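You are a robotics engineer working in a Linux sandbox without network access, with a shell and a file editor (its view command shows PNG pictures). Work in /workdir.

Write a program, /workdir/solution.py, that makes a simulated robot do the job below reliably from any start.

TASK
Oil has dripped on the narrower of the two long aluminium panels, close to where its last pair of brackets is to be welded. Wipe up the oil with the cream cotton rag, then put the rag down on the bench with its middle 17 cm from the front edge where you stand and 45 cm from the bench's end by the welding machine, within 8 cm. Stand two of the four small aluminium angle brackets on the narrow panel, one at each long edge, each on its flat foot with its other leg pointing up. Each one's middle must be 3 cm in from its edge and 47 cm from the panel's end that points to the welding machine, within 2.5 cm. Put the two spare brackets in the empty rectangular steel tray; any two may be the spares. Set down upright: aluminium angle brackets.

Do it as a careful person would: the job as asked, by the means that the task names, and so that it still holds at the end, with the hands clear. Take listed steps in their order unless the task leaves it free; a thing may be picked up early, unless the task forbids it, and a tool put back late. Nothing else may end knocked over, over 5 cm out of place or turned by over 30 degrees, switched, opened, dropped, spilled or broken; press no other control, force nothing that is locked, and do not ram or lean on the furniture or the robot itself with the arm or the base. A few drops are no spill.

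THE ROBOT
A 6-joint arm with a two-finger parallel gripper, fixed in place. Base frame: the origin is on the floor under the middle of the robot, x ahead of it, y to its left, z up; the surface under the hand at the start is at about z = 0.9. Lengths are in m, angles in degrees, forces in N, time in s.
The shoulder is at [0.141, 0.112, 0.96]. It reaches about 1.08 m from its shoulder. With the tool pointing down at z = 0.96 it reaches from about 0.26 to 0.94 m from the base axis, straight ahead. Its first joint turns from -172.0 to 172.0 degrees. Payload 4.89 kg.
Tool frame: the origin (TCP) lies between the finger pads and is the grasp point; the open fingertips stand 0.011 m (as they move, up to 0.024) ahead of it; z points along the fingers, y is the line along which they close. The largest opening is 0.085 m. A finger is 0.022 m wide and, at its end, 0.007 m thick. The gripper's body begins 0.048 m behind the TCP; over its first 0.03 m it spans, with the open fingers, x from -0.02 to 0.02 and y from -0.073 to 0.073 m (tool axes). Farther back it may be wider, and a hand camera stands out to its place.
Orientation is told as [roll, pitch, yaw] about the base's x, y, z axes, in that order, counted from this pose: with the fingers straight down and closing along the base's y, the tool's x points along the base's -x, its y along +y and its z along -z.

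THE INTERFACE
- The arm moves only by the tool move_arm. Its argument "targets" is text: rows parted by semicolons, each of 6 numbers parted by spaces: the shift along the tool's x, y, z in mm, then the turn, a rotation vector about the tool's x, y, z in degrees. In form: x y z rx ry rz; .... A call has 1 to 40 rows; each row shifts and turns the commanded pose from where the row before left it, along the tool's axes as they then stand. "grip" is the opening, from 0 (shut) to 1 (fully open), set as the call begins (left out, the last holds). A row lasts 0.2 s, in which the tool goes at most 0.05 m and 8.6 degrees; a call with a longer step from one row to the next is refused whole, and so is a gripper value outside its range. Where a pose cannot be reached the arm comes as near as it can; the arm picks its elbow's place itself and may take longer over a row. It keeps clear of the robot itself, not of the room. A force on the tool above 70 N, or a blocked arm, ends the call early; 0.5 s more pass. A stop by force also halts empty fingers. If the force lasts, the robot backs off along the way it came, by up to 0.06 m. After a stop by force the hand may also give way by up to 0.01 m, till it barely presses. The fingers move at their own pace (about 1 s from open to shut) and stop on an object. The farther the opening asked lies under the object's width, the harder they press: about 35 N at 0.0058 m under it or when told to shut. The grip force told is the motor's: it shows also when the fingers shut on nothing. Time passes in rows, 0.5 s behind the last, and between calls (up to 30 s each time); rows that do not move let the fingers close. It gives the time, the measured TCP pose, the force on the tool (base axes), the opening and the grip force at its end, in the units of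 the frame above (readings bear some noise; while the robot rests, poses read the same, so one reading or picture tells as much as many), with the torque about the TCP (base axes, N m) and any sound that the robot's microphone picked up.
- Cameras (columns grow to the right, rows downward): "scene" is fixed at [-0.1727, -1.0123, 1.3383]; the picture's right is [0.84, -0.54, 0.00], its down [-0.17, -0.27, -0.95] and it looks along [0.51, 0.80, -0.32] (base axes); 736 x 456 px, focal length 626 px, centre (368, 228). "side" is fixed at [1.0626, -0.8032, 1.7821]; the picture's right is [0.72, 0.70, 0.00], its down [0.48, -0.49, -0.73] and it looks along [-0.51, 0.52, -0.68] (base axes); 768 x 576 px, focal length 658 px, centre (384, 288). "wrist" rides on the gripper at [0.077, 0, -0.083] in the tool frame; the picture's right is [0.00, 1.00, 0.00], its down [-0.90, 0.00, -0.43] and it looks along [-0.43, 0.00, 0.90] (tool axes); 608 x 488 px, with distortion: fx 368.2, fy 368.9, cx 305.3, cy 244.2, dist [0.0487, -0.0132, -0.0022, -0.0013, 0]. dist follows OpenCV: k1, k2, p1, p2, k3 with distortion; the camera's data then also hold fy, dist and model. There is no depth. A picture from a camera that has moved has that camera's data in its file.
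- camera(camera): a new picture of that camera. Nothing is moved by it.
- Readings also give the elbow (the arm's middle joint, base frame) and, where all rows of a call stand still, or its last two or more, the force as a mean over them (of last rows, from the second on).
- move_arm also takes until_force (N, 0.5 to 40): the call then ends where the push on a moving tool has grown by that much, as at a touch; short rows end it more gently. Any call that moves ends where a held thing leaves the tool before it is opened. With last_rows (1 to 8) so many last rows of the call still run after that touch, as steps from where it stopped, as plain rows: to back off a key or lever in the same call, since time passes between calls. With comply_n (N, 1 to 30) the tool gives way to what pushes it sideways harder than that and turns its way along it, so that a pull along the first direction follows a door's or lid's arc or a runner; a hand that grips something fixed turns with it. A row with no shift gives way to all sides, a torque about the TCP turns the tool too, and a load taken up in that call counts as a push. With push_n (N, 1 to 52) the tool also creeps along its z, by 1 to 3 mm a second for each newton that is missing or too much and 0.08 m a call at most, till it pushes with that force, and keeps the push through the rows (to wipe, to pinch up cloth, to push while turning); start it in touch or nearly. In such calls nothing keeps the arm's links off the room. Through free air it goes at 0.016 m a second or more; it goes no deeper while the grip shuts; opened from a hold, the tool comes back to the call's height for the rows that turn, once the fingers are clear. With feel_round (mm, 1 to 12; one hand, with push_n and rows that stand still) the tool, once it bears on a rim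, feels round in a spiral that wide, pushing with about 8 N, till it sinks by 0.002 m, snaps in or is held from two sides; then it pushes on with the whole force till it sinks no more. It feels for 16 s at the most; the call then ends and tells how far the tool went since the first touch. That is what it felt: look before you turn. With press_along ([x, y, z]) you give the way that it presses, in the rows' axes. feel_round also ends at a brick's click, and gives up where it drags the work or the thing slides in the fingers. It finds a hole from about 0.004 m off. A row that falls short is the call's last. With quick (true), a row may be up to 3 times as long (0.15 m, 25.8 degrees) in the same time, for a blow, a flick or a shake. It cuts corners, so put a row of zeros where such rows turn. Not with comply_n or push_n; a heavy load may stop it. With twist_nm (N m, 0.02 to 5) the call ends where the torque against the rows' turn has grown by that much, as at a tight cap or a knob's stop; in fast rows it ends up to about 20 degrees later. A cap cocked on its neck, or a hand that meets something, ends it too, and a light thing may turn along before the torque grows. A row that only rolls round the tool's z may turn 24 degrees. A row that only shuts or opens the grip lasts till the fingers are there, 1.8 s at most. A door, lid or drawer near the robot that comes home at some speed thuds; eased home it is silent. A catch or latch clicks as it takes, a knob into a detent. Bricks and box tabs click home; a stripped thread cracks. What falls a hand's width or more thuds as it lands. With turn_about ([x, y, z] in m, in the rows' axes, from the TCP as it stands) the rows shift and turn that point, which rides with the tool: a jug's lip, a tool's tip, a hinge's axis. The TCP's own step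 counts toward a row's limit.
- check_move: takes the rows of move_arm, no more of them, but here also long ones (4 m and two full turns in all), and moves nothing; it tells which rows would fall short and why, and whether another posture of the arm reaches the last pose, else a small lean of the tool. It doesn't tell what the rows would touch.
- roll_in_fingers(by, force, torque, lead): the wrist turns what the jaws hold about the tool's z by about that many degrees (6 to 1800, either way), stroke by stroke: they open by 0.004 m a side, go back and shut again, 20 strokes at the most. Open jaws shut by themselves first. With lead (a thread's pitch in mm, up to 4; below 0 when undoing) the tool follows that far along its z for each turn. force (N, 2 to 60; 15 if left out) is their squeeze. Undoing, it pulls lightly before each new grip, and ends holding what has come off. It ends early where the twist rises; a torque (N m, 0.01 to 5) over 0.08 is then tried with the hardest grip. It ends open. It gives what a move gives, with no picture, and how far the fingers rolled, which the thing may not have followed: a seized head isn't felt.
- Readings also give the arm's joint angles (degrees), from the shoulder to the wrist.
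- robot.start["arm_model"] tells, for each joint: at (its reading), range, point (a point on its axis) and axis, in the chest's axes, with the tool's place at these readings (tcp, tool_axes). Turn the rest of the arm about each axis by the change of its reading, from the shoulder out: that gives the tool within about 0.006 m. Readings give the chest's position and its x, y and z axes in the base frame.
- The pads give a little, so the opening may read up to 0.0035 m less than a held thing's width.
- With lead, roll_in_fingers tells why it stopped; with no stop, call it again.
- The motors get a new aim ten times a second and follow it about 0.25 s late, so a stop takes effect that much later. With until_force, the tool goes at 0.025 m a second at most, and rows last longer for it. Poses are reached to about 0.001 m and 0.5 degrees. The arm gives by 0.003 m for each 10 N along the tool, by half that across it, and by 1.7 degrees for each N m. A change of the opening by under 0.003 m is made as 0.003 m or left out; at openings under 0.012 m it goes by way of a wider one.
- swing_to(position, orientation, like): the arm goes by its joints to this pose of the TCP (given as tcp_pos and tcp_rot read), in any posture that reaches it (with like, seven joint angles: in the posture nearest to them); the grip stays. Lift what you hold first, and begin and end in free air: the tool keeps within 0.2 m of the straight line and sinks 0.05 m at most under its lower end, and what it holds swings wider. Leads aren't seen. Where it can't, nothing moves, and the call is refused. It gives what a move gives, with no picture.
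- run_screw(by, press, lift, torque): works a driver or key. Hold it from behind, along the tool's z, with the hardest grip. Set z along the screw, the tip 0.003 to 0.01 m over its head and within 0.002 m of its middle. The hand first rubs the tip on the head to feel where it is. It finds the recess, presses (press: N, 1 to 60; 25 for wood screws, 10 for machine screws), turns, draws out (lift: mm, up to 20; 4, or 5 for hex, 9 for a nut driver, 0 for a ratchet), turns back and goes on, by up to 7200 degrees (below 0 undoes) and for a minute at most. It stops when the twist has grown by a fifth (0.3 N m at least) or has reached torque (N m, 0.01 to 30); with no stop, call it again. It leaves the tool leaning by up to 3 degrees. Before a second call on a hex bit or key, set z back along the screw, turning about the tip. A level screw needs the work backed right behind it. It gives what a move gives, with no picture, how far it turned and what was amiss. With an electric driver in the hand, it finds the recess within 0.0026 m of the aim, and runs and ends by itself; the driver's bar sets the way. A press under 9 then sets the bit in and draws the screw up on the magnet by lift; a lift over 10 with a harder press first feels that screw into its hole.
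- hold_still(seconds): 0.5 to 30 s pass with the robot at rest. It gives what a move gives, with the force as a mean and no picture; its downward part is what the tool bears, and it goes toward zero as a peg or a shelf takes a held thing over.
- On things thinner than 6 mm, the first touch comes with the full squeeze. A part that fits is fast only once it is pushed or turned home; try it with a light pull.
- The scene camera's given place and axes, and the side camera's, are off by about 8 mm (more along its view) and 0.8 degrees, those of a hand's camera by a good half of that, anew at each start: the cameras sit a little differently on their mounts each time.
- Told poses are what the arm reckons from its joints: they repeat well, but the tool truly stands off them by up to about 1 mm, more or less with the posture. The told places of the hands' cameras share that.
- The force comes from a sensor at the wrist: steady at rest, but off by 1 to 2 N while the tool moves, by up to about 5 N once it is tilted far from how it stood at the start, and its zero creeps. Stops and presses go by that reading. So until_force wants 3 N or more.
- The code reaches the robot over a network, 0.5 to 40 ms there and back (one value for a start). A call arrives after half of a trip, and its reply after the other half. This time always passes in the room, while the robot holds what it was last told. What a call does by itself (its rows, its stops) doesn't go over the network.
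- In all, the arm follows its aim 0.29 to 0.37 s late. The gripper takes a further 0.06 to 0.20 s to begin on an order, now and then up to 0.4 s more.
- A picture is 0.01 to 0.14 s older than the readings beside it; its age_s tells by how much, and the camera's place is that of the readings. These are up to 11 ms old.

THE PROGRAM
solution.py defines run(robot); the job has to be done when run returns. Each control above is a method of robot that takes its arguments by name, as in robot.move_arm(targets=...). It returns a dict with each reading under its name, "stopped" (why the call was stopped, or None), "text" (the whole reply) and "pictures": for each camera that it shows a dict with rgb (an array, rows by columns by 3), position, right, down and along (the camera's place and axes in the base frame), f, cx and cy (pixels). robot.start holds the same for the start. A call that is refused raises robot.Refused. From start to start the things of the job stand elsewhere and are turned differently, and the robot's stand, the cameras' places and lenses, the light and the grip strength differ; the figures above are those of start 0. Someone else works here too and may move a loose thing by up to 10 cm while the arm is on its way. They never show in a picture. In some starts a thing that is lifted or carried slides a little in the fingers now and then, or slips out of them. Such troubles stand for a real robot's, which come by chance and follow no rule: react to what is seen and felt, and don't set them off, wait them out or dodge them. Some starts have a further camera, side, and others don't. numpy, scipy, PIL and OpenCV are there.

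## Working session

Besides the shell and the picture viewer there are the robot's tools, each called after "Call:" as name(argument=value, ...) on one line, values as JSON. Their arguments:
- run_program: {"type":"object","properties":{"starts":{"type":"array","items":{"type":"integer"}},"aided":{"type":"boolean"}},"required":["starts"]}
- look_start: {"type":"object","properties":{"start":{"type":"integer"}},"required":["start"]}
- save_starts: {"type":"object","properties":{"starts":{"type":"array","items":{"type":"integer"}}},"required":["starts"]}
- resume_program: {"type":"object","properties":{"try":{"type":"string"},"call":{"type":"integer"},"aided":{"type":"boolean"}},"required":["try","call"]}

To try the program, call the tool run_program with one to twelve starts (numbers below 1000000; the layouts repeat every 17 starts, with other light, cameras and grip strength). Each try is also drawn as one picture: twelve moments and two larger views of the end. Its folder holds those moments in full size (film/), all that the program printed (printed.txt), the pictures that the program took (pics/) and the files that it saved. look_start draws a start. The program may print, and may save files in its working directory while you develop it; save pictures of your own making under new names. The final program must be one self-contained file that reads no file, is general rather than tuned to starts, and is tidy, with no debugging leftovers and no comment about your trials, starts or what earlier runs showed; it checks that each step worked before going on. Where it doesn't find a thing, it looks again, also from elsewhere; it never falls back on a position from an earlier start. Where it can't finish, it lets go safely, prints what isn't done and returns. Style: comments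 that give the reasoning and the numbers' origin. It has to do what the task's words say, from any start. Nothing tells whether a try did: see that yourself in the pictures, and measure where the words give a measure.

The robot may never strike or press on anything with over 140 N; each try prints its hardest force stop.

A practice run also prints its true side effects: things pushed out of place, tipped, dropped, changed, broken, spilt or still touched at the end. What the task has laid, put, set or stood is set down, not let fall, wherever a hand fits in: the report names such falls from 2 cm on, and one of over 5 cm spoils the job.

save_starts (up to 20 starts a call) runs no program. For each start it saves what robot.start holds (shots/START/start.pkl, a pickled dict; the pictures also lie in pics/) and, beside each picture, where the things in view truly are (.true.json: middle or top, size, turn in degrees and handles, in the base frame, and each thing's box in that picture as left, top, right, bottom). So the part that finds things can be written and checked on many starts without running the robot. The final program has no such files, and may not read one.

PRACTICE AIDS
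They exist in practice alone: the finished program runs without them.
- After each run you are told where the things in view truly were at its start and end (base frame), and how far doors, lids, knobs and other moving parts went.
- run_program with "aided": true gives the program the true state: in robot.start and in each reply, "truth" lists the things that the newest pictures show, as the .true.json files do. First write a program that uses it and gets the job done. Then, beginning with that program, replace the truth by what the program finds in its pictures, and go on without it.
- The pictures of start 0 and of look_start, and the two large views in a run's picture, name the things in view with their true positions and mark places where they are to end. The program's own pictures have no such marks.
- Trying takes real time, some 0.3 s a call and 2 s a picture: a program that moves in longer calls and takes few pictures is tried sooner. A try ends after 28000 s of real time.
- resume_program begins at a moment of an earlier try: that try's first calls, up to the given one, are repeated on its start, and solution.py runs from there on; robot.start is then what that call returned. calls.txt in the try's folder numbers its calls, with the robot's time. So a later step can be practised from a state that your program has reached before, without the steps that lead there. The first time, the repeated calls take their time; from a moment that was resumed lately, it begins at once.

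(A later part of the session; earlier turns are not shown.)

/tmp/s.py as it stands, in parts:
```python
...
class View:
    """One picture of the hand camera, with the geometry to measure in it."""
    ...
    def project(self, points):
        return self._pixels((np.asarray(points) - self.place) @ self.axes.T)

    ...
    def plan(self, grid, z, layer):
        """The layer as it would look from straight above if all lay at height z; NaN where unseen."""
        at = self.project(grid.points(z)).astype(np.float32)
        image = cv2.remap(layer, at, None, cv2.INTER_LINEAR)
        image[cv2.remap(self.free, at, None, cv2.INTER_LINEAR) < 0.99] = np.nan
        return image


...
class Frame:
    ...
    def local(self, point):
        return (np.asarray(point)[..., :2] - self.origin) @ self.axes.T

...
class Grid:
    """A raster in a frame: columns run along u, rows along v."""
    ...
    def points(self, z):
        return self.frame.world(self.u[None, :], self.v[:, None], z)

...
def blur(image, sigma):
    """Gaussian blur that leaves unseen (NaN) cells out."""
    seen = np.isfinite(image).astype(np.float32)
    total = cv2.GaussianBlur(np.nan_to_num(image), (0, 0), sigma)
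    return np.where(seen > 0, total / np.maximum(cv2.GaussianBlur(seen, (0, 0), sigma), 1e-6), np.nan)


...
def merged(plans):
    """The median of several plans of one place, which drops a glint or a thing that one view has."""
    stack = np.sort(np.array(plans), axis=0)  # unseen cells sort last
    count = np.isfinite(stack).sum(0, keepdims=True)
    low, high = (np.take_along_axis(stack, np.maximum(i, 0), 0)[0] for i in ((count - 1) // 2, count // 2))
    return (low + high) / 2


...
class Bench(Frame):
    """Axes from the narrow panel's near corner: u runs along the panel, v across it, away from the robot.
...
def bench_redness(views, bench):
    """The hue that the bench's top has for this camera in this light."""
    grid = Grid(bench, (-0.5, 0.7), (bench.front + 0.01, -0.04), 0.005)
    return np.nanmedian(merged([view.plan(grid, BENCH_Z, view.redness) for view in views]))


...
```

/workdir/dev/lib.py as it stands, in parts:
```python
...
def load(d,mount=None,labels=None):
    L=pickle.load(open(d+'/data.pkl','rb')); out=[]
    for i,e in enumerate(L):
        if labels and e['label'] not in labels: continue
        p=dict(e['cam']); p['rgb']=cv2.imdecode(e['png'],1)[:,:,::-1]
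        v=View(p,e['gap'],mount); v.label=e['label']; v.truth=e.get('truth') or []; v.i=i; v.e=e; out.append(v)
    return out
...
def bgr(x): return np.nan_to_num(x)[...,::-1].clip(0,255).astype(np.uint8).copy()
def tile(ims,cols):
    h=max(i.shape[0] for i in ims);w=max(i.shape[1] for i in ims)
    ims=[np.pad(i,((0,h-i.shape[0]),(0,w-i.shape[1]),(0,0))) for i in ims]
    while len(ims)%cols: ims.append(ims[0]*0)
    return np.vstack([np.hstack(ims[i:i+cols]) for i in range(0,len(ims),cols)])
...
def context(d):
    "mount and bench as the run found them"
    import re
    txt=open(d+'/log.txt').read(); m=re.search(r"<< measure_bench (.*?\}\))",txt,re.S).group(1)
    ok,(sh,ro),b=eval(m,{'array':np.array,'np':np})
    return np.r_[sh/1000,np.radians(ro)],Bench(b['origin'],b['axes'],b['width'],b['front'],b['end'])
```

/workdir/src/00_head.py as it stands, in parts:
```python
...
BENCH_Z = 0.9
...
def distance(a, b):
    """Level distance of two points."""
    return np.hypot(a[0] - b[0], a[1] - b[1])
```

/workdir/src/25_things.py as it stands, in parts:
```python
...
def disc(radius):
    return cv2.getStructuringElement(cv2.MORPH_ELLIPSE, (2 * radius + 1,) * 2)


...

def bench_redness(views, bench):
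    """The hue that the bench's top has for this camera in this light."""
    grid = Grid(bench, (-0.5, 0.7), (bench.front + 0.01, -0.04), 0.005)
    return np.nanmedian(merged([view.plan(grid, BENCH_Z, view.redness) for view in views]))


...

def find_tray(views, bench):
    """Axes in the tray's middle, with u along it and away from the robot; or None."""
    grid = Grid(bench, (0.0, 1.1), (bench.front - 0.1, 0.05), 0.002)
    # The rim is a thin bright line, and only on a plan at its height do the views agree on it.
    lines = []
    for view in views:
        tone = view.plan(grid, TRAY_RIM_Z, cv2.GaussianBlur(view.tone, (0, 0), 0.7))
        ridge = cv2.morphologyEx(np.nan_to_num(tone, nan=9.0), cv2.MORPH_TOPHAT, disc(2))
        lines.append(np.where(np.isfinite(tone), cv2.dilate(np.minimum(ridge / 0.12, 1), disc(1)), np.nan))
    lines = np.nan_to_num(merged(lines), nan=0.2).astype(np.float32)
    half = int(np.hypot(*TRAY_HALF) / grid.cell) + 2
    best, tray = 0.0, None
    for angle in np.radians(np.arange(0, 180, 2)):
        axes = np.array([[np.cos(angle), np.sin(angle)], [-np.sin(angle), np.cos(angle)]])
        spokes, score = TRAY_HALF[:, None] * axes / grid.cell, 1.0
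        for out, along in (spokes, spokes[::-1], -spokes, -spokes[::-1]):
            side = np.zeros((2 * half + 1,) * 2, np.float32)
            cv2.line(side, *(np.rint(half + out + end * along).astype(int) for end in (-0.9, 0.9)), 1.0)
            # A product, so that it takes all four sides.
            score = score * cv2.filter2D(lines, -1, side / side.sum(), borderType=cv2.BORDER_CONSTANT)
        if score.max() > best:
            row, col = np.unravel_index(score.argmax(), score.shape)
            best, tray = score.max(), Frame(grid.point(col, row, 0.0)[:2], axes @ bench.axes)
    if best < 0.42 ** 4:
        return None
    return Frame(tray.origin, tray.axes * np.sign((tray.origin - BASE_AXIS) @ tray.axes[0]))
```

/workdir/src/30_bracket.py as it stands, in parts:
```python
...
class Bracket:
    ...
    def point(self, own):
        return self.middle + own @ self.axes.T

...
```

Call:
run_program(starts=[34,35,36,37,38,39,40,41,42,43,47,50], aided=true)

```text
start 34: the program ran to its end; ended at 271 s after 233 calls; force stops 0; side effects: none; picture: runs/021_start34/film.png
truly, at the start (base frame, m): cotton rag middle [0.306, -0.377, 0.901], its own corners [[0.221, -0.242, 0.901], [0.171, -0.454, 0.901], [0.384, -0.506, 0.901], [0.435, -0.294, 0.901]], 100% lying open; front strip on the welding bench top [0.339, -0.297, 0.9], turned -135.0 degrees; aluminium bracket middle [0.697, -0.021, 0.913], turned -135.0 degrees; narrow aluminium panel middle [1.494, 0.444, 0.913], turned -135.0 degrees; aluminium bracket middle [0.597, -0.107, 0.913], turned -155.0 degrees; aluminium bracket middle [0.552, 0.016, 0.913], turned 154.0 degrees; steel tray top [0.851, 0.068, 0.903], turned 31.0 degrees; aluminium bracket middle [0.494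, -0.177, 0.913], turned -119.0 degrees
truly, at the end (base frame, m): cotton rag middle [0.13, -0.498, 0.915], its own corners [[0.151, -0.545, 0.901], [0.036, -0.52, 0.901], [0.186, -0.571, 0.901], [0.146, -0.488, 0.907]], 30% lying open; front strip on the welding bench top [0.339, -0.297, 0.9], turned -135.0 degrees; aluminium bracket middle [0.796, -0.316, 0.938], turned -135.0 degrees; narrow aluminium panel middle [1.494, 0.444, 0.913], turned -135.0 degrees; aluminium bracket middle [0.733, -0.254, 0.938], turned -135.0 degrees; aluminium bracket middle [0.883, 0.086, 0.917], turned 121.0 degrees; steel tray top [0.851, 0.068, 0.903], turned 31.0 degrees; aluminium bracket middle [0.827, 0.055, 0.917], turned -59.0 degrees; scouring pad middle [0.347, -0.672, 0.905], turned -50.0 degrees
out 0.45
Looking for the rag again: the fingers have lost their hold.
The job is done.
real 1083

start 35: the program ran to its end; ended at 86 s after 103 calls; force stops 0; side effects: rag was laid on the spill, not wiped over it; picture: runs/021_start35/film.png
truly, at the start (base frame, m): cotton rag middle [0.306, -0.377, 0.901], its own corners [[0.221, -0.242, 0.901], [0.171, -0.454, 0.901], [0.384, -0.506, 0.901], [0.435, -0.294, 0.901]], 100% lying open; front strip on the welding bench top [0.339, -0.297, 0.9], turned -135.0 degrees; aluminium bracket middle [0.665, -0.139, 0.913], turned -135.0 degrees; narrow aluminium panel middle [1.494, 0.444, 0.913], turned -135.0 degrees; aluminium bracket middle [0.511, -0.109, 0.913], turned -155.0 degrees; aluminium bracket middle [0.555, 0.011, 0.913], turned -40.0 degrees; steel tray top [0.687, 0.079, 0.903], turned 126.0 degrees; aluminium bracket middle [0.453, -0.061, 0.913], turned 118.0 degrees;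 steel tray middle [0.687, 0.079, 0.915], turned 126.0 degrees
truly, at the end (base frame, m): cotton rag middle [0.598, -0.38, 0.931], its own corners [[0.614, -0.306, 0.901], [0.558, -0.395, 0.926], [0.657, -0.488, 0.926], [0.604, -0.418, 0.926]], 40% lying open; front strip on the welding bench top [0.339, -0.297, 0.9], turned -135.0 degrees; aluminium bracket middle [0.665, -0.139, 0.913], turned -135.0 degrees; narrow aluminium panel middle [1.494, 0.444, 0.913], turned -135.0 degrees; aluminium bracket middle [0.511, -0.109, 0.913], turned -155.0 degrees; aluminium bracket middle [0.555, 0.011, 0.913], turned -40.0 degrees; steel tray top [0.687, 0.079, 0.903], turned 126.0 degrees; aluminium bracket middle [0.453, -0.061, 0.913], turned 118.0 degrees; steel tray middle [0.687, 0.079, 0.915], turned 126.0 degrees; scriber middle [0.754, -0.588, 0.929], turned -65.0 degrees
truly, parts that move: degreaser spray bottle trigger turns from 0 (shut) to 20 (open) degrees: -0 at the start, -0 to -0 on the way, -0 at the end
out 0.7
Looking for the rag again: the fingers have lost their hold.
Cannot go on: the rag is not to be seen.
Not done: wiping up the oil; putting the rag in its place; standing two brackets on the panel; standing two brackets in the tray.
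real 273

start 36: the program ran to its end; ended at 94 s after 111 calls; force stops 0; side effects: none; picture: runs/021_start36/film.png
truly, at the start (base frame, m): cotton rag middle [0.306, -0.377, 0.901], its own corners [[0.221, -0.242, 0.901], [0.171, -0.454, 0.901], [0.384, -0.506, 0.901], [0.435, -0.294, 0.901]], 100% lying open; front strip on the welding bench top [0.339, -0.297, 0.9], turned -135.0 degrees; aluminium bracket middle [0.689, -0.075, 0.913], turned -135.0 degrees; narrow aluminium panel middle [1.494, 0.444, 0.913], turned -135.0 degrees; aluminium bracket middle [0.576, -0.143, 0.913], turned -155.0 degrees; aluminium bracket middle [0.623, -0.027, 0.913], turned 48.0 degrees; steel tray top [0.735, 0.145, 0.903], turned -85.0 degrees; aluminium bracket middle [0.423, -0.151, 0.913], turned -160.0 degrees; scouring pad middle [0.347, -0.672, 0.905], turned -50.0 degrees; scriber middle [0.754, -0.588, 0.929], turned -65.0 degrees
truly, at the end (base frame, m): cotton rag middle [0.67, -0.395, 0.936], its own corners [[0.663, -0.293, 0.926], [0.661, -0.369, 0.927], [0.69, -0.488, 0.925], [0.718, -0.393, 0.927]], 34% lying open; front strip on the welding bench top [0.339, -0.297, 0.9], turned -135.0 degrees; aluminium bracket middle [0.689, -0.075, 0.913], turned -135.0 degrees; narrow aluminium panel middle [1.494, 0.444, 0.913], turned -135.0 degrees; aluminium bracket middle [0.576, -0.143, 0.913], turned -155.0 degrees; aluminium bracket middle [0.623, -0.027, 0.913], turned 48.0 degrees; steel tray top [0.735, 0.145, 0.903], turned -85.0 degrees; aluminium bracket middle [0.423, -0.151, 0.913], turned -160.0 degrees; steel tray middle [0.735, 0.145, 0.915], turned -85.0 degrees; scriber middle [0.754, -0.588, 0.929], turned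 -65.0 degrees
truly, parts that move: degreaser spray bottle trigger turns from 0 (shut) to 20 (open) degrees: -0 at the start, -0 to -0 on the way, -0 at the end
wipe 0.5
Looking for the rag again: the fingers have lost their hold.
Cannot go on: the rag is not to be seen.
Not done: wiping up the oil; putting the rag in its place; standing two brackets on the panel; standing two brackets in the tray.
real 356

start 37: the program ran to its end; ended at 290 s after 225 calls; force stops 0; side effects: none; picture: runs/021_start37/film.png
truly, at the start (base frame, m): cotton rag middle [0.306, -0.377, 0.901], its own corners [[0.221, -0.242, 0.901], [0.171, -0.454, 0.901], [0.384, -0.506, 0.901], [0.435, -0.294, 0.901]], 100% lying open; front strip on the welding bench top [0.339, -0.297, 0.9], turned -135.0 degrees; aluminium bracket middle [0.693, -0.108, 0.913], turned -135.0 degrees; narrow aluminium panel middle [1.494, 0.444, 0.913], turned -135.0 degrees; aluminium bracket middle [0.618, -0.193, 0.913], turned -155.0 degrees; aluminium bracket middle [0.517, 0.048, 0.913], turned 15.0 degrees; steel tray top [0.741, 0.151, 0.903], turned 28.0 degrees; aluminium bracket middle [0.499, -0.167, 0.913], turned 61.0 degrees; scriber middle [0.754, -0.588, 0.929], turned -65.0 degrees; scouring pad middle [0.347, -0.672, 0.905], turned -50.0 degrees
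truly, at the end (base frame, m): cotton rag middle [0.171, -0.545, 0.917], its own corners [[0.206, -0.503, 0.912], [0.162, -0.508, 0.901], [0.161, -0.56, 0.901], [0.195, -0.511, 0.909]], 21% lying open; front strip on the welding bench top [0.339, -0.297, 0.9], turned -135.0 degrees; aluminium bracket middle [0.796, -0.316, 0.938], turned -135.0 degrees; narrow aluminium panel middle [1.494, 0.444, 0.913], turned -135.0 degrees; aluminium bracket middle [0.735, -0.253, 0.938], turned -135.0 degrees; aluminium bracket middle [0.772, 0.167, 0.917], turned -63.0 degrees; steel tray top [0.741, 0.151, 0.903], turned 28.0 degrees; aluminium bracket middle [0.711, 0.137, 0.917], turned 117.0 degrees; scouring pad middle [0.347, -0.672, 0.905], turned -50.0 degrees; laser goggles middle [0.078, -0.912, 0.937], turned -105.0 degrees; sanding block middle [0.488, -0.841, 0.915], turned -55.0 degrees
truly, parts that move: degreaser spray bottle trigger turns from 0 (shut) to 20 (open) degrees: -0 at the start, -0 to -0 on the way, -0 at the end
back 0.45
Looking for the rag again: the fingers have lost their hold.
The job is done.
real 1424

start 38: the program ran to its end; ended at 281 s after 228 calls; force stops 0; side effects: none; picture: runs/021_start38/film.png
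truly, at the start (base frame, m): cotton rag middle [0.27, -0.342, 0.901], its own corners [[0.186, -0.207, 0.901], [0.135, -0.419, 0.901], [0.349, -0.471, 0.901], [0.4, -0.259, 0.901]], 100% lying open; front strip on the welding bench top [0.304, -0.262, 0.9], turned -135.0 degrees; aluminium bracket middle [0.649, -0.079, 0.913], turned -135.0 degrees; narrow aluminium panel middle [1.458, 0.479, 0.913], turned -135.0 degrees; aluminium bracket middle [0.532, -0.163, 0.913], turned -155.0 degrees; aluminium bracket middle [0.508, -0.013, 0.913], turned 52.0 degrees; steel tray top [0.663, 0.118, 0.903], turned 142.0 degrees; aluminium bracket middle [0.454, -0.227, 0.913], turned 11.0 degrees; steel tray middle [0.663, 0.118, 0.915], turned 142.0 degrees
truly, at the end (base frame, m): cotton rag middle [0.117, -0.458, 0.912], its own corners [[0.053, -0.388, 0.904], [0.087, -0.435, 0.902], [0.084, -0.507, 0.901], [0.134, -0.467, 0.901]], 28% lying open; front strip on the welding bench top [0.304, -0.262, 0.9], turned -135.0 degrees; aluminium bracket middle [0.76, -0.28, 0.938], turned -135.0 degrees; narrow aluminium panel middle [1.458, 0.479, 0.913], turned -135.0 degrees; aluminium bracket middle [0.7, -0.217, 0.938], turned -136.0 degrees; aluminium bracket middle [0.69, 0.098, 0.917], turned 53.0 degrees; steel tray top [0.663, 0.118, 0.903], turned 142.0 degrees; aluminium bracket middle [0.636, 0.138, 0.917], turned 53.0 degrees; scouring pad middle [0.311, -0.636, 0.905], turned -50.0 degrees; laser goggles middle [0.043, -0.877, 0.937], turned -105.0 degrees
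back 0.65
Looking for the rag again: the fingers have lost their hold.
The job is done.
real 1363

start 39: the program ran to its end; ended at 257 s after 208 calls; force stops 0; side effects: none; picture: runs/021_start39/film.png
truly, at the start (base frame, m): cotton rag middle [0.306, -0.377, 0.901], its own corners [[0.221, -0.242, 0.901], [0.171, -0.454, 0.901], [0.384, -0.506, 0.901], [0.435, -0.294, 0.901]], 100% lying open; front strip on the welding bench top [0.339, -0.297, 0.9], turned -135.0 degrees; aluminium bracket middle [0.613, -0.058, 0.913], turned -135.0 degrees; narrow aluminium panel middle [1.494, 0.444, 0.913], turned -135.0 degrees; aluminium bracket middle [0.516, -0.088, 0.913], turned -155.0 degrees; aluminium bracket middle [0.545, -0.018, 0.913], turned -97.0 degrees; steel tray top [0.8, 0.118, 0.903], turned 167.0 degrees; aluminium bracket middle [0.436, -0.087, 0.913], turned 130.0 degrees; steel tray middle [0.8, 0.118, 0.915], turned 167.0 degrees
truly, at the end (base frame, m): cotton rag middle [0.135, -0.534, 0.91], its own corners [[0.129, -0.444, 0.902], [0.097, -0.503, 0.901], [0.168, -0.609, 0.902], [0.205, -0.519, 0.906]], 29% lying open; front strip on the welding bench top [0.339, -0.297, 0.9], turned -135.0 degrees; aluminium bracket middle [0.796, -0.314, 0.938], turned -136.0 degrees; narrow aluminium panel middle [1.494, 0.444, 0.913], turned -135.0 degrees; aluminium bracket middle [0.735, -0.252, 0.938], turned -135.0 degrees; aluminium bracket middle [0.836, 0.109, 0.917], turned 77.0 degrees; steel tray top [0.8, 0.118, 0.903], turned 167.0 degrees; aluminium bracket middle [0.772, 0.123, 0.917], turned -103.0 degrees; scouring pad middle [0.347, -0.672, 0.905], turned -50.0 degrees; laser goggles middle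 [0.078, -0.912, 0.937], turned -105.0 degrees
pinch (0.09, 0)
The job is done.
real 959

start 40: the program ran to its end; ended at 276 s after 271 calls; force stops 0; side effects: none; picture: runs/021_start40/film.png
truly, at the start (base frame, m): cotton rag middle [0.377, -0.377, 0.901], its own corners [[0.292, -0.242, 0.901], [0.241, -0.454, 0.901], [0.455, -0.506, 0.901], [0.506, -0.294, 0.901]], 100% lying open; front strip on the welding bench top [0.41, -0.297, 0.9], turned -135.0 degrees; aluminium bracket middle [0.765, -0.069, 0.913], turned -135.0 degrees; narrow aluminium panel middle [1.564, 0.444, 0.913], turned -135.0 degrees; aluminium bracket middle [0.637, -0.185, 0.913], turned -155.0 degrees; aluminium bracket middle [0.587, -0.062, 0.913], turned 31.0 degrees; steel tray top [0.924, 0.076, 0.903], turned 31.0 degrees; aluminium bracket middle [0.473, -0.104, 0.913], turned -138.0 degrees; steel tray middle [0.924, 0.076, 0.915], turned 31.0 degrees
truly, at the end (base frame, m): cotton rag middle [0.235, -0.483, 0.912], its own corners [[0.222, -0.414, 0.901], [0.185, -0.526, 0.905], [0.279, -0.553, 0.901], [0.198, -0.489, 0.903]], 24% lying open; front strip on the welding bench top [0.41, -0.297, 0.9], turned -135.0 degrees; aluminium bracket middle [0.866, -0.315, 0.938], turned -135.0 degrees; narrow aluminium panel middle [1.564, 0.444, 0.913], turned -135.0 degrees; aluminium bracket middle [0.804, -0.254, 0.938], turned -135.0 degrees; aluminium bracket middle [0.898, 0.063, 0.917], turned -59.0 degrees; steel tray top [0.924, 0.076, 0.903], turned 31.0 degrees; aluminium bracket middle [0.947, 0.106, 0.917], turned 121.0 degrees; steel tray middle [0.924, 0.076, 0.915], turned 31.0 degrees; scriber middle [0.825, -0.588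, 0.929], turned -65.0 degrees
pinch (-0.07, 0.07)
Not done: putting the rag in its place.
real 1049

start 41: the program ran to its end; ended at 246 s after 212 calls; force stops 0; side effects: none; picture: runs/021_start41/film.png
truly, at the start (base frame, m): cotton rag middle [0.306, -0.448, 0.901], its own corners [[0.221, -0.313, 0.901], [0.171, -0.525, 0.901], [0.384, -0.577, 0.901], [0.435, -0.365, 0.901]], 100% lying open; front strip on the welding bench top [0.339, -0.368, 0.9], turned -135.0 degrees; aluminium bracket middle [0.683, -0.196, 0.913], turned -135.0 degrees; narrow aluminium panel middle [1.494, 0.373, 0.913], turned -135.0 degrees; aluminium bracket middle [0.545, -0.247, 0.913], turned -155.0 degrees; aluminium bracket middle [0.596, -0.172, 0.913], turned 15.0 degrees; steel tray top [0.718, 0.075, 0.903], turned 3.0 degrees; aluminium bracket middle [0.392, -0.211, 0.913], turned -27.0 degrees; steel tray middle [0.718, 0.075, 0.915], turned 3.0 degrees
truly, at the end (base frame, m): cotton rag middle [0.165, -0.601, 0.914], its own corners [[0.117, -0.546, 0.902], [0.14, -0.571, 0.902], [0.186, -0.67, 0.901], [0.199, -0.549, 0.901]], 23% lying open; front strip on the welding bench top [0.339, -0.368, 0.9], turned -135.0 degrees; aluminium bracket middle [0.798, -0.385, 0.938], turned 45.0 degrees; narrow aluminium panel middle [1.494, 0.373, 0.913], turned -135.0 degrees; aluminium bracket middle [0.735, -0.323, 0.938], turned 45.0 degrees; aluminium bracket middle [0.756, 0.077, 0.917], turned -87.0 degrees; steel tray top [0.718, 0.075, 0.903], turned 3.0 degrees; aluminium bracket middle [0.69, 0.075, 0.917], turned -87.0 degrees; scouring pad middle [0.347, -0.742, 0.905], turned -50.0 degrees; laser goggles middle [0.078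, -0.983, 0.937], turned -105.0 degrees
pinch (0, -0.1)
The job is done.
real 919

start 42: the program ran to its end; ended at 277 s after 249 calls; force stops 0; side effects: none; picture: runs/021_start42/film.png
truly, at the start (base frame, m): cotton rag middle [0.377, -0.377, 0.901], its own corners [[0.292, -0.242, 0.901], [0.241, -0.454, 0.901], [0.455, -0.506, 0.901], [0.506, -0.294, 0.901]], 100% lying open; front strip on the welding bench top [0.41, -0.297, 0.9], turned -135.0 degrees; aluminium bracket middle [0.652, -0.077, 0.913], turned -135.0 degrees; narrow aluminium panel middle [1.564, 0.444, 0.913], turned -135.0 degrees; aluminium bracket middle [0.614, -0.177, 0.913], turned -155.0 degrees; aluminium bracket middle [0.598, -0.066, 0.913], turned -137.0 degrees; steel tray top [0.828, 0.09, 0.903], turned 126.0 degrees; aluminium bracket middle [0.525, -0.054, 0.913], turned 50.0 degrees; steel tray middle [0.828, 0.09, 0.915], turned 126.0 degrees
truly, at the end (base frame, m): cotton rag middle [0.241, -0.514, 0.912], its own corners [[0.29, -0.49, 0.901], [0.184, -0.551, 0.901], [0.294, -0.553, 0.901], [0.231, -0.544, 0.903]], 25% lying open; front strip on the welding bench top [0.41, -0.297, 0.9], turned -135.0 degrees; aluminium bracket middle [0.865, -0.316, 0.938], turned -135.0 degrees; narrow aluminium panel middle [1.564, 0.444, 0.913], turned -135.0 degrees; aluminium bracket middle [0.804, -0.255, 0.938], turned -135.0 degrees; aluminium bracket middle [0.849, 0.063, 0.917], turned -143.0 degrees; steel tray top [0.828, 0.09, 0.903], turned 126.0 degrees; aluminium bracket middle [0.809, 0.115, 0.917], turned 37.0 degrees; scouring pad middle [0.417, -0.672, 0.905], turned -50.0 degrees; laser goggles middle [0.149, -0.912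, 0.937], turned -105.0 degrees
out 0.1
Looking for the rag again: the fingers have lost their hold.
The job is done.
real 1223

start 43: the program ran to its end; ended at 296 s after 242 calls; force stops 0; side effects: none; picture: runs/021_start43/film.png
truly, at the start (base frame, m): cotton rag middle [0.27, -0.342, 0.901], its own corners [[0.186, -0.207, 0.901], [0.135, -0.419, 0.901], [0.349, -0.471, 0.901], [0.4, -0.259, 0.901]], 100% lying open; front strip on the welding bench top [0.304, -0.262, 0.9], turned -135.0 degrees; aluminium bracket middle [0.601, -0.015, 0.913], turned -135.0 degrees; narrow aluminium panel middle [1.458, 0.479, 0.913], turned -135.0 degrees; aluminium bracket middle [0.524, -0.126, 0.913], turned -155.0 degrees; aluminium bracket middle [0.494, 0.025, 0.913], turned 69.0 degrees; steel tray top [0.717, 0.212, 0.903], turned -83.0 degrees; aluminium bracket middle [0.319, -0.065, 0.913], turned -138.0 degrees; scriber middle [0.719, -0.552, 0.929], turned -65.0 degrees
truly, at the end (base frame, m): cotton rag middle [0.13, -0.478, 0.91], its own corners [[0.138, -0.367, 0.901], [0.086, -0.483, 0.901], [0.124, -0.545, 0.901], [0.166, -0.466, 0.902]], 35% lying open; front strip on the welding bench top [0.304, -0.262, 0.9], turned -135.0 degrees; aluminium bracket middle [0.76, -0.28, 0.938], turned -135.0 degrees; narrow aluminium panel middle [1.458, 0.479, 0.913], turned -135.0 degrees; aluminium bracket middle [0.698, -0.218, 0.938], turned -135.0 degrees; aluminium bracket middle [0.714, 0.247, 0.917], turned 7.0 degrees; steel tray top [0.717, 0.212, 0.903], turned -83.0 degrees; aluminium bracket middle [0.721, 0.182, 0.917], turned -173.0 degrees; scouring pad middle [0.311, -0.636, 0.905], turned -50.0 degrees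; laser goggles middle [0.043, -0.877, 0.937], turned -105.0 degrees
truly, parts that move: degreaser spray bottle trigger turns from 0 (shut) to 20 (open) degrees: -0 at the start, -0 to -0 on the way, -0 at the end
tray 0.065
Looking for the brackets again: the spot is not free.
The job is done.
real 1028

start 47: the program ran to its end; ended at 360 s after 314 calls; force stops 0; side effects: none; picture: runs/021_start47/film.png
truly, at the start (base frame, m): cotton rag middle [0.306, -0.306, 0.901], its own corners [[0.221, -0.171, 0.901], [0.171, -0.384, 0.901], [0.384, -0.436, 0.901], [0.435, -0.224, 0.901]], 100% lying open; front strip on the welding bench top [0.339, -0.226, 0.9], turned -135.0 degrees; aluminium bracket middle [0.636, -0.004, 0.913], turned -135.0 degrees; narrow aluminium panel middle [1.494, 0.515, 0.913], turned -135.0 degrees; aluminium bracket middle [0.531, -0.083, 0.913], turned -155.0 degrees; aluminium bracket middle [0.478, 0.08, 0.913], turned -76.0 degrees; steel tray top [0.791, 0.096, 0.903], turned 20.0 degrees; aluminium bracket middle [0.472, -0.117, 0.913], turned 148.0 degrees
truly, at the end (base frame, m): cotton rag middle [0.156, -0.441, 0.912], its own corners [[0.176, -0.389, 0.905], [0.136, -0.403, 0.902], [0.138, -0.485, 0.902], [0.191, -0.431, 0.902]], 29% lying open; front strip on the welding bench top [0.339, -0.226, 0.9], turned -135.0 degrees; aluminium bracket middle [0.804, -0.252, 0.938], turned -135.0 degrees; narrow aluminium panel middle [1.494, 0.515, 0.913], turned -135.0 degrees; aluminium bracket middle [0.734, -0.182, 0.938], turned -135.0 degrees; aluminium bracket middle [0.764, 0.084, 0.917], turned -69.0 degrees; steel tray top [0.791, 0.096, 0.903], turned 20.0 degrees; aluminium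 bracket middle [0.825, 0.109, 0.917], turned 111.0 degrees; scouring pad middle [0.347, -0.601, 0.905], turned -50.0 degrees; laser goggles middle [0.078, -0.841, 0.937], turned -105.0 degrees
truly, parts that move: degreaser spray bottle trigger turns from 0 (shut) to 20 (open) degrees: -0 at the start, -0 to -0 on the way, -0 at the end
grasp 0.012
Looking for the brackets again: what the fingers closed on is not the bracket alone.
Looking for the brackets again: what the fingers closed on is not the bracket alone.
The job is done.
real 1164

start 50: the program ran to its end; ended at 238 s after 205 calls; force stops 0; side effects: none; picture: runs/021_start50/film.png
truly, at the start (base frame, m): cotton rag middle [0.27, -0.342, 0.901], its own corners [[0.186, -0.207, 0.901], [0.135, -0.419, 0.901], [0.349, -0.471, 0.901], [0.4, -0.259, 0.901]], 100% lying open; front strip on the welding bench top [0.304, -0.262, 0.9], turned -135.0 degrees; aluminium bracket middle [0.623, -0.05, 0.913], turned -135.0 degrees; narrow aluminium panel middle [1.458, 0.479, 0.913], turned -135.0 degrees; aluminium bracket middle [0.554, -0.147, 0.913], turned -155.0 degrees; aluminium bracket middle [0.486, 0.005, 0.913], turned 95.0 degrees; steel tray top [0.775, 0.116, 0.903], turned -177.0 degrees; aluminium bracket middle [0.403, -0.102, 0.913], turned 125.0 degrees; scouring pad middle [0.311, -0.636, 0.905], turned -50.0 degrees
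truly, at the end (base frame, m): cotton rag middle [0.094, -0.472, 0.912], its own corners [[0.117, -0.451, 0.901], [0.042, -0.503, 0.906], [0.154, -0.518, 0.906], [0.08, -0.496, 0.915]], 28% lying open; front strip on the welding bench top [0.304, -0.262, 0.9], turned -135.0 degrees; aluminium bracket middle [0.761, -0.279, 0.938], turned -135.0 degrees; narrow aluminium panel middle [1.458, 0.479, 0.913], turned -135.0 degrees; aluminium bracket middle [0.7, -0.218, 0.938], turned -135.0 degrees; aluminium bracket middle [0.812, 0.119, 0.917], turned 93.0 degrees; steel tray top [0.775, 0.116, 0.903], turned -177.0 degrees; aluminium bracket middle [0.745, 0.115, 0.917], turned 93.0 degrees; scouring pad middle [0.311, -0.636, 0.905], turned -50.0 degrees
pinch (0.07, 0.07)
The job is done.
real 874
```

```bash
cd /workdir; cat > dev/t_rag3.py <<'E'
exec(open('/workdir/dev/lib.py').read())
ims=[]
for a in sys.argv[1:]:
    d,i=a.split(':'); d='runs/'+d; mount,b=context(d); V=load(d,mount,["look_for_rag","measure_bench","<listcomp>"]); plain=bench_redness([v for v in V if v.i<12 and v.label!='look_for_rag'],b)
    R=[v for v in V if v.label=='look_for_rag']; print(d,len(R),[v.i for v in R])
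    for k in i.split(','):
        v=R[int(k)]; im=bgr(v.rgb)
        red=cv2.GaussianBlur(np.nan_to_num(v.redness-plain),(0,0),2); yel=cv2.GaussianBlur(np.nan_to_num(v.yellowness),(0,0),2)
        f=lambda x:cv2.applyColorMap(np.clip(x,0,255).astype(np.uint8),cv2.COLORMAP_JET)
        ims+=[im,f(128+red*2560),f(128+(yel-np.median(yel))*800)]
cv2.imwrite('pics/e.jpg',cv2.resize(tile(ims,6),None,fx=.42,fy=.42))
E
python dev/t_rag3.py 021_start35:1 021_start36:1 021_start40:1,2 021_start34:1 021_start37:1; grep "look_for_rag \[\|look_for_rag None" runs/021_start40/log.txt
```

```text
runs/021_start35 12 [14, 15, 16, 17, 18, 19, 20, 21, 22, 23, 24, 25]
runs/021_start36 13 [14, 15, 16, 17, 18, 19, 20, 21, 22, 23, 24, 25, 26]
runs/021_start40 12 [14, 17, 18, 49, 50, 51, 52, 53, 54, 55, 56, 57]
runs/021_start34 6 [14, 15, 16, 19, 20, 51]
runs/021_start37 5 [14, 15, 18, 19, 48]
<< look_for_rag [array([ 0.085, -0.189]), array([ 0.083, -0.187])]
<< look_for_rag [array([-0.097, -0.222]), array([-0.1  , -0.226])]
<< look_for_rag None
```

View /workdir/pics/e.jpg

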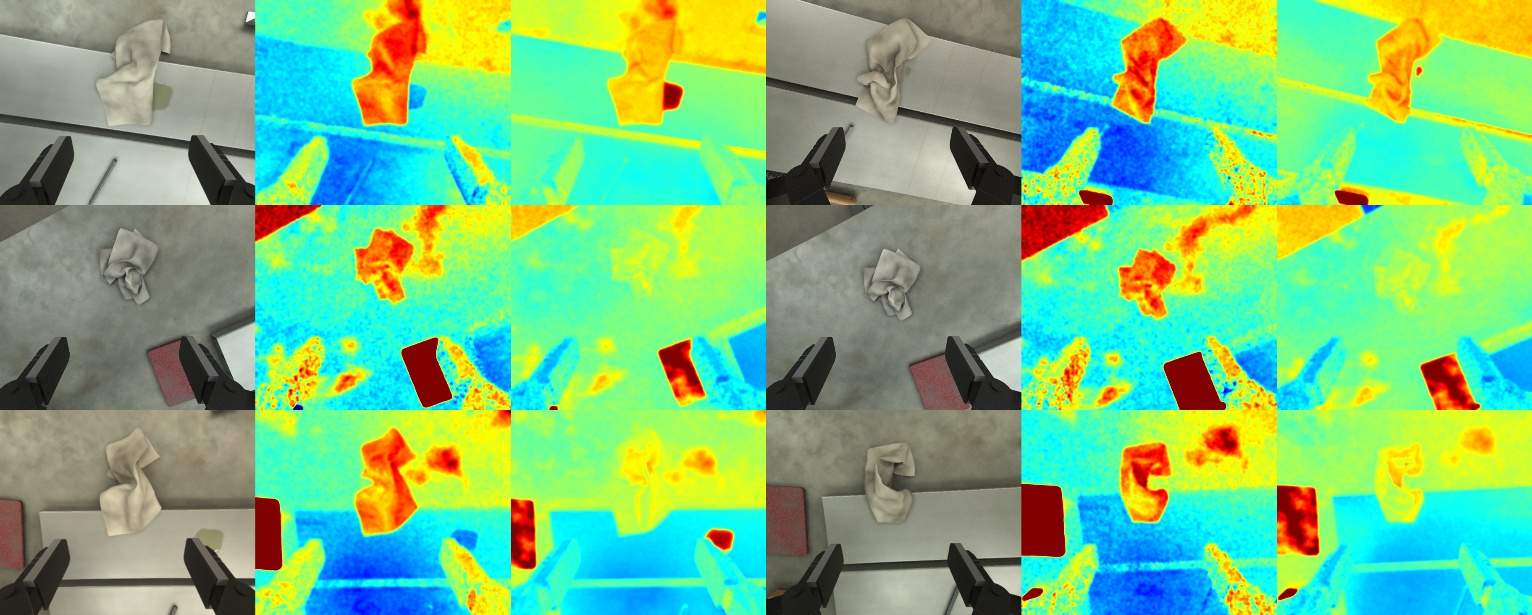

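```bash
cd /workdir; cat > dev/ragdata.py <<'E'
exec(open('/workdir/dev/lib.py').read())
# cache: per run the bench, plain hues, and the rag pictures
out=[]
for d in sorted(glob.glob('runs/010_*')+glob.glob('runs/02[01]_*')):
    mount,b=context(d); L=pickle.load(open(d+'/data.pkl','rb'))
    out.append(dict(d=d,mount=mount,b=vars(b),first=L[:12],rag=[e for e in L if e['label']=='look_for_rag']))
pickle.dump(out,open('/tmp/ragdata.pkl','wb'))
E
python dev/ragdata.py; cat > dev/t_rag4.py <<'E'
exec(open('/workdir/dev/lib.py').read())
def view(e,mount):
    p=dict(e['cam']); p['rgb']=cv2.imdecode(e['png'],1)[:,:,::-1]; v=View(p,e['gap'],mount); v.truth=e['truth']; return v
R=[];B=[];P=[]
for r in pickle.load(open('/tmp/ragdata.pkl','rb'))[::1]:
    b=Bench(**r['b']); M=[view(e,r['mount']) for e in r['first']]
    g=Grid(b,(-0.5,0.7),(b.front+0.01,-0.04),0.005)
    plain=np.nanmedian(merged([v.plan(g,BENCH_Z,np.dstack([v.redness,v.pinkness])) for v in M]).reshape(-1,2),axis=0)
    g=Grid(b,(-0.5,0.6),(b.front+0.01,0.14),0.003); pts=g.points(0.9); uv=b.local(pts)
    for e in r['rag'][:4]:
        v=view(e,r['mount']); T=[t['centre'] for t in v.truth if 'rag' in t['name']]
        if not T: continue
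        h=v.plan(g,0.91,np.dstack([v.redness,v.pinkness]))-plain; h=np.dstack([blur(h[...,k].astype(np.float32),1.5) for k in (0,1)])
        dd=np.linalg.norm(pts[...,:2]-T[0][:2],axis=2); ok=np.isfinite(h).all(2)
        if (ok&(dd<0.02)).sum()<50: continue
        R.append(h[ok&(dd<0.02)]); B.append(h[ok&(dd>0.18)&(uv[...,1]<-0.04)][::10]); P.append(h[ok&(dd>0.18)&(uv[...,1]>0.02)&(uv[...,0]>0.02)][::10])
im=np.zeros((400,560,3),np.float32)
for k,X in enumerate((P,B,R)):
    X=np.vstack(X); H=np.histogram2d(X[:,1],X[:,0],(100,140),((-.04,.06),(-.06,.08)))[0]; im[...,k]=cv2.resize(np.log1p(H)/np.log1p(H.max()),None,fx=4,fy=4,interpolation=0)[::-1]*255
    print(np.percentile(X,[1,10,50,90,99],axis=0).T.round(3))
im[::40]=np.maximum(im[::40],70); im[:,::40]=np.maximum(im[:,::40],70); im[240]=im[:,240]=200
cv2.imwrite('pics/e.png',im)
m=np.array([np.median(x,0) for x in R]); print(len(m),np.percentile(m,[0,5,50,100],axis=0).T.round(3))
E
python dev/t_rag4.py
```

```text
[[-0.033 -0.03  -0.023 -0.01   0.   ]
 [ 0.007  0.013  0.017  0.022  0.027]]
[[-0.014 -0.01  -0.003  0.011  0.026]
 [-0.011 -0.007 -0.002  0.004  0.009]]
[[0.01  0.022 0.027 0.034 0.039]
 [0.003 0.008 0.013 0.017 0.019]]
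108 [[0.021 0.023 0.027 0.035]
 [0.003 0.008 0.012 0.018]][ WARN:0@15.741] global loadsave.cpp:1063 imwrite_ Unsupported depth image for selected encoder is fallbacked to CV_8U.
```

View /workdir/pics/e.png

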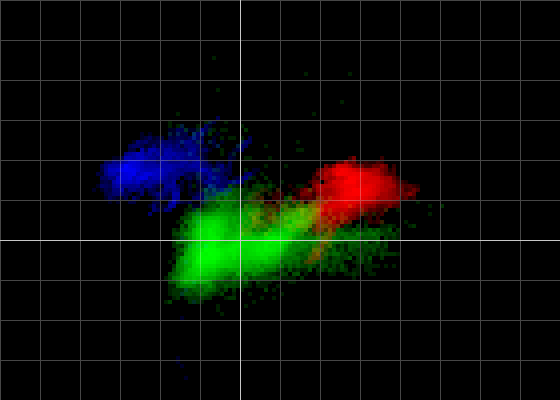

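```bash
cd /workdir; python - <<'E'
s=open('src/25_things.py').read()
a=s.index('def bench_redness'); b=s.index('def find_tray')
s=s[:a]+'''def hues(views, grid, z):
    """Plans of the redness and the pinkness."""
    return [merged([view.plan(grid, z, getattr(view, hue)) for view in views]) for hue in ("redness", "pinkness")]


def bench_hues(views, bench):
    """The hues that the bench's top has for this camera in this light."""
    grid = Grid(bench, (-0.5, 0.7), (bench.front + 0.01, -0.04), 0.005)
    return [np.nanmedian(plan) for plan in hues(views, grid, BENCH_Z)]


def find_rag(views, bench, plain):
    """The rag's middle and the point deepest inside its outline, flat or crumpled; or None."""
    grid = Grid(bench, (-0.55, 0.85), (bench.front + 0.01, 0.35), 0.003)
    red, pink = (blur(plan, 1.5) - np.float32(hue) for plan, hue in zip(hues(views, grid, BENCH_Z + 0.01), plain))
    # The cloth is redder than the bench by 0.027 and pinker by 0.013. Rust is only redder, and bare
    # metal only pinker. The red pad and the cork are redder by over 0.1.
    cream = (red > 0.015) & (red < 0.08)
    sure = (cream & (red > 0.019) & (pink > 0.007)).astype(np.uint8)
    patches = cv2.morphologyEx(cv2.dilate(sure, disc(3)) * cream, cv2.MORPH_CLOSE, disc(2))
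    patches = cv2.morphologyEx(patches, cv2.MORPH_OPEN, disc(5))
    # Where the fingers have pinched it, a narrow waist can part it in two.
    labels, count = ndimage.label(cv2.dilate(patches, disc(5)))
    labels *= patches
    areas = ndimage.sum(sure, labels, range(1, count + 1)) * grid.cell ** 2
    for i in np.argsort(-areas):
        cloth = (labels == i + 1).astype(np.uint8)
        around = cv2.dilate(cloth, disc(6)) > cv2.dilate(cloth, disc(1))
        # Crumpled, it still covers about 0.006 square metres. A lamp's glare has no such outline.
        if areas[i] > 0.002 and np.nanmedian(red[cloth > 0]) > np.nanmedian(red[around]) + 0.015:
            break
    else:
        return None
    depth = ndimage.distance_transform_edt(ndimage.binary_fill_holes(cloth))
    deepest = np.unravel_index(ndimage.gaussian_filter(depth, 4).argmax(), depth.shape)
    return [grid.point(col, row, BENCH_Z) for row, col in (ndimage.center_of_mass(cloth), deepest)]


'''+s[b:]
open('src/25_things.py','w').write(s)
E
sed -i 's/bench_redness/bench_hues/' src/50_job.py
cat > dev/t_rag5.py <<'E'
exec(open('/workdir/dev/lib.py').read())
def view(e,mount):
    p=dict(e['cam']); p['rgb']=cv2.imdecode(e['png'],1)[:,:,::-1]; v=View(p,e['gap'],mount); v.truth=e['truth']; return v
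errs=[]
for r in pickle.load(open('/tmp/ragdata.pkl','rb'))[int(sys.argv[1])::2]:
    b=Bench(**r['b']); M=[view(e,r['mount']) for e in r['first']]; plain=bench_hues(M,b); o=[]
    for k,vs in enumerate([M]+[[view(e,r['mount'])] for e in r['rag']]):
        T=[t['centre'] for v in vs for t in v.truth if 'rag' in t['name']]; f=find_rag(vs,b,plain)
        central=bool(T) and (k==0 or np.linalg.norm(vs[0].project(np.array(T[0]))-[305,176])<130)
        if central:
            e=round(1000*distance(f[0],T[0])) if f else 999; errs.append(e)
            if e>15: o.append((k-1,e))
        elif f and (not T or distance(f[0],T[0])>0.1): o.append((k-1,'false',b.local(f[0]).round(2).tolist()))
    if o: print(r['d'][5:],o)
print(len(errs),np.percentile(errs,[50,90,100]))
E
python dev/t_rag5.py 0 & python dev/t_rag5.py 1; wait
```

```text
77 [ 3. 10. 15.]
021_start34 [(1, 18), (2, 20)]
021_start36 [(11, 'false', [0.61, -0.22])]
79 [ 2.  8. 20.]
```

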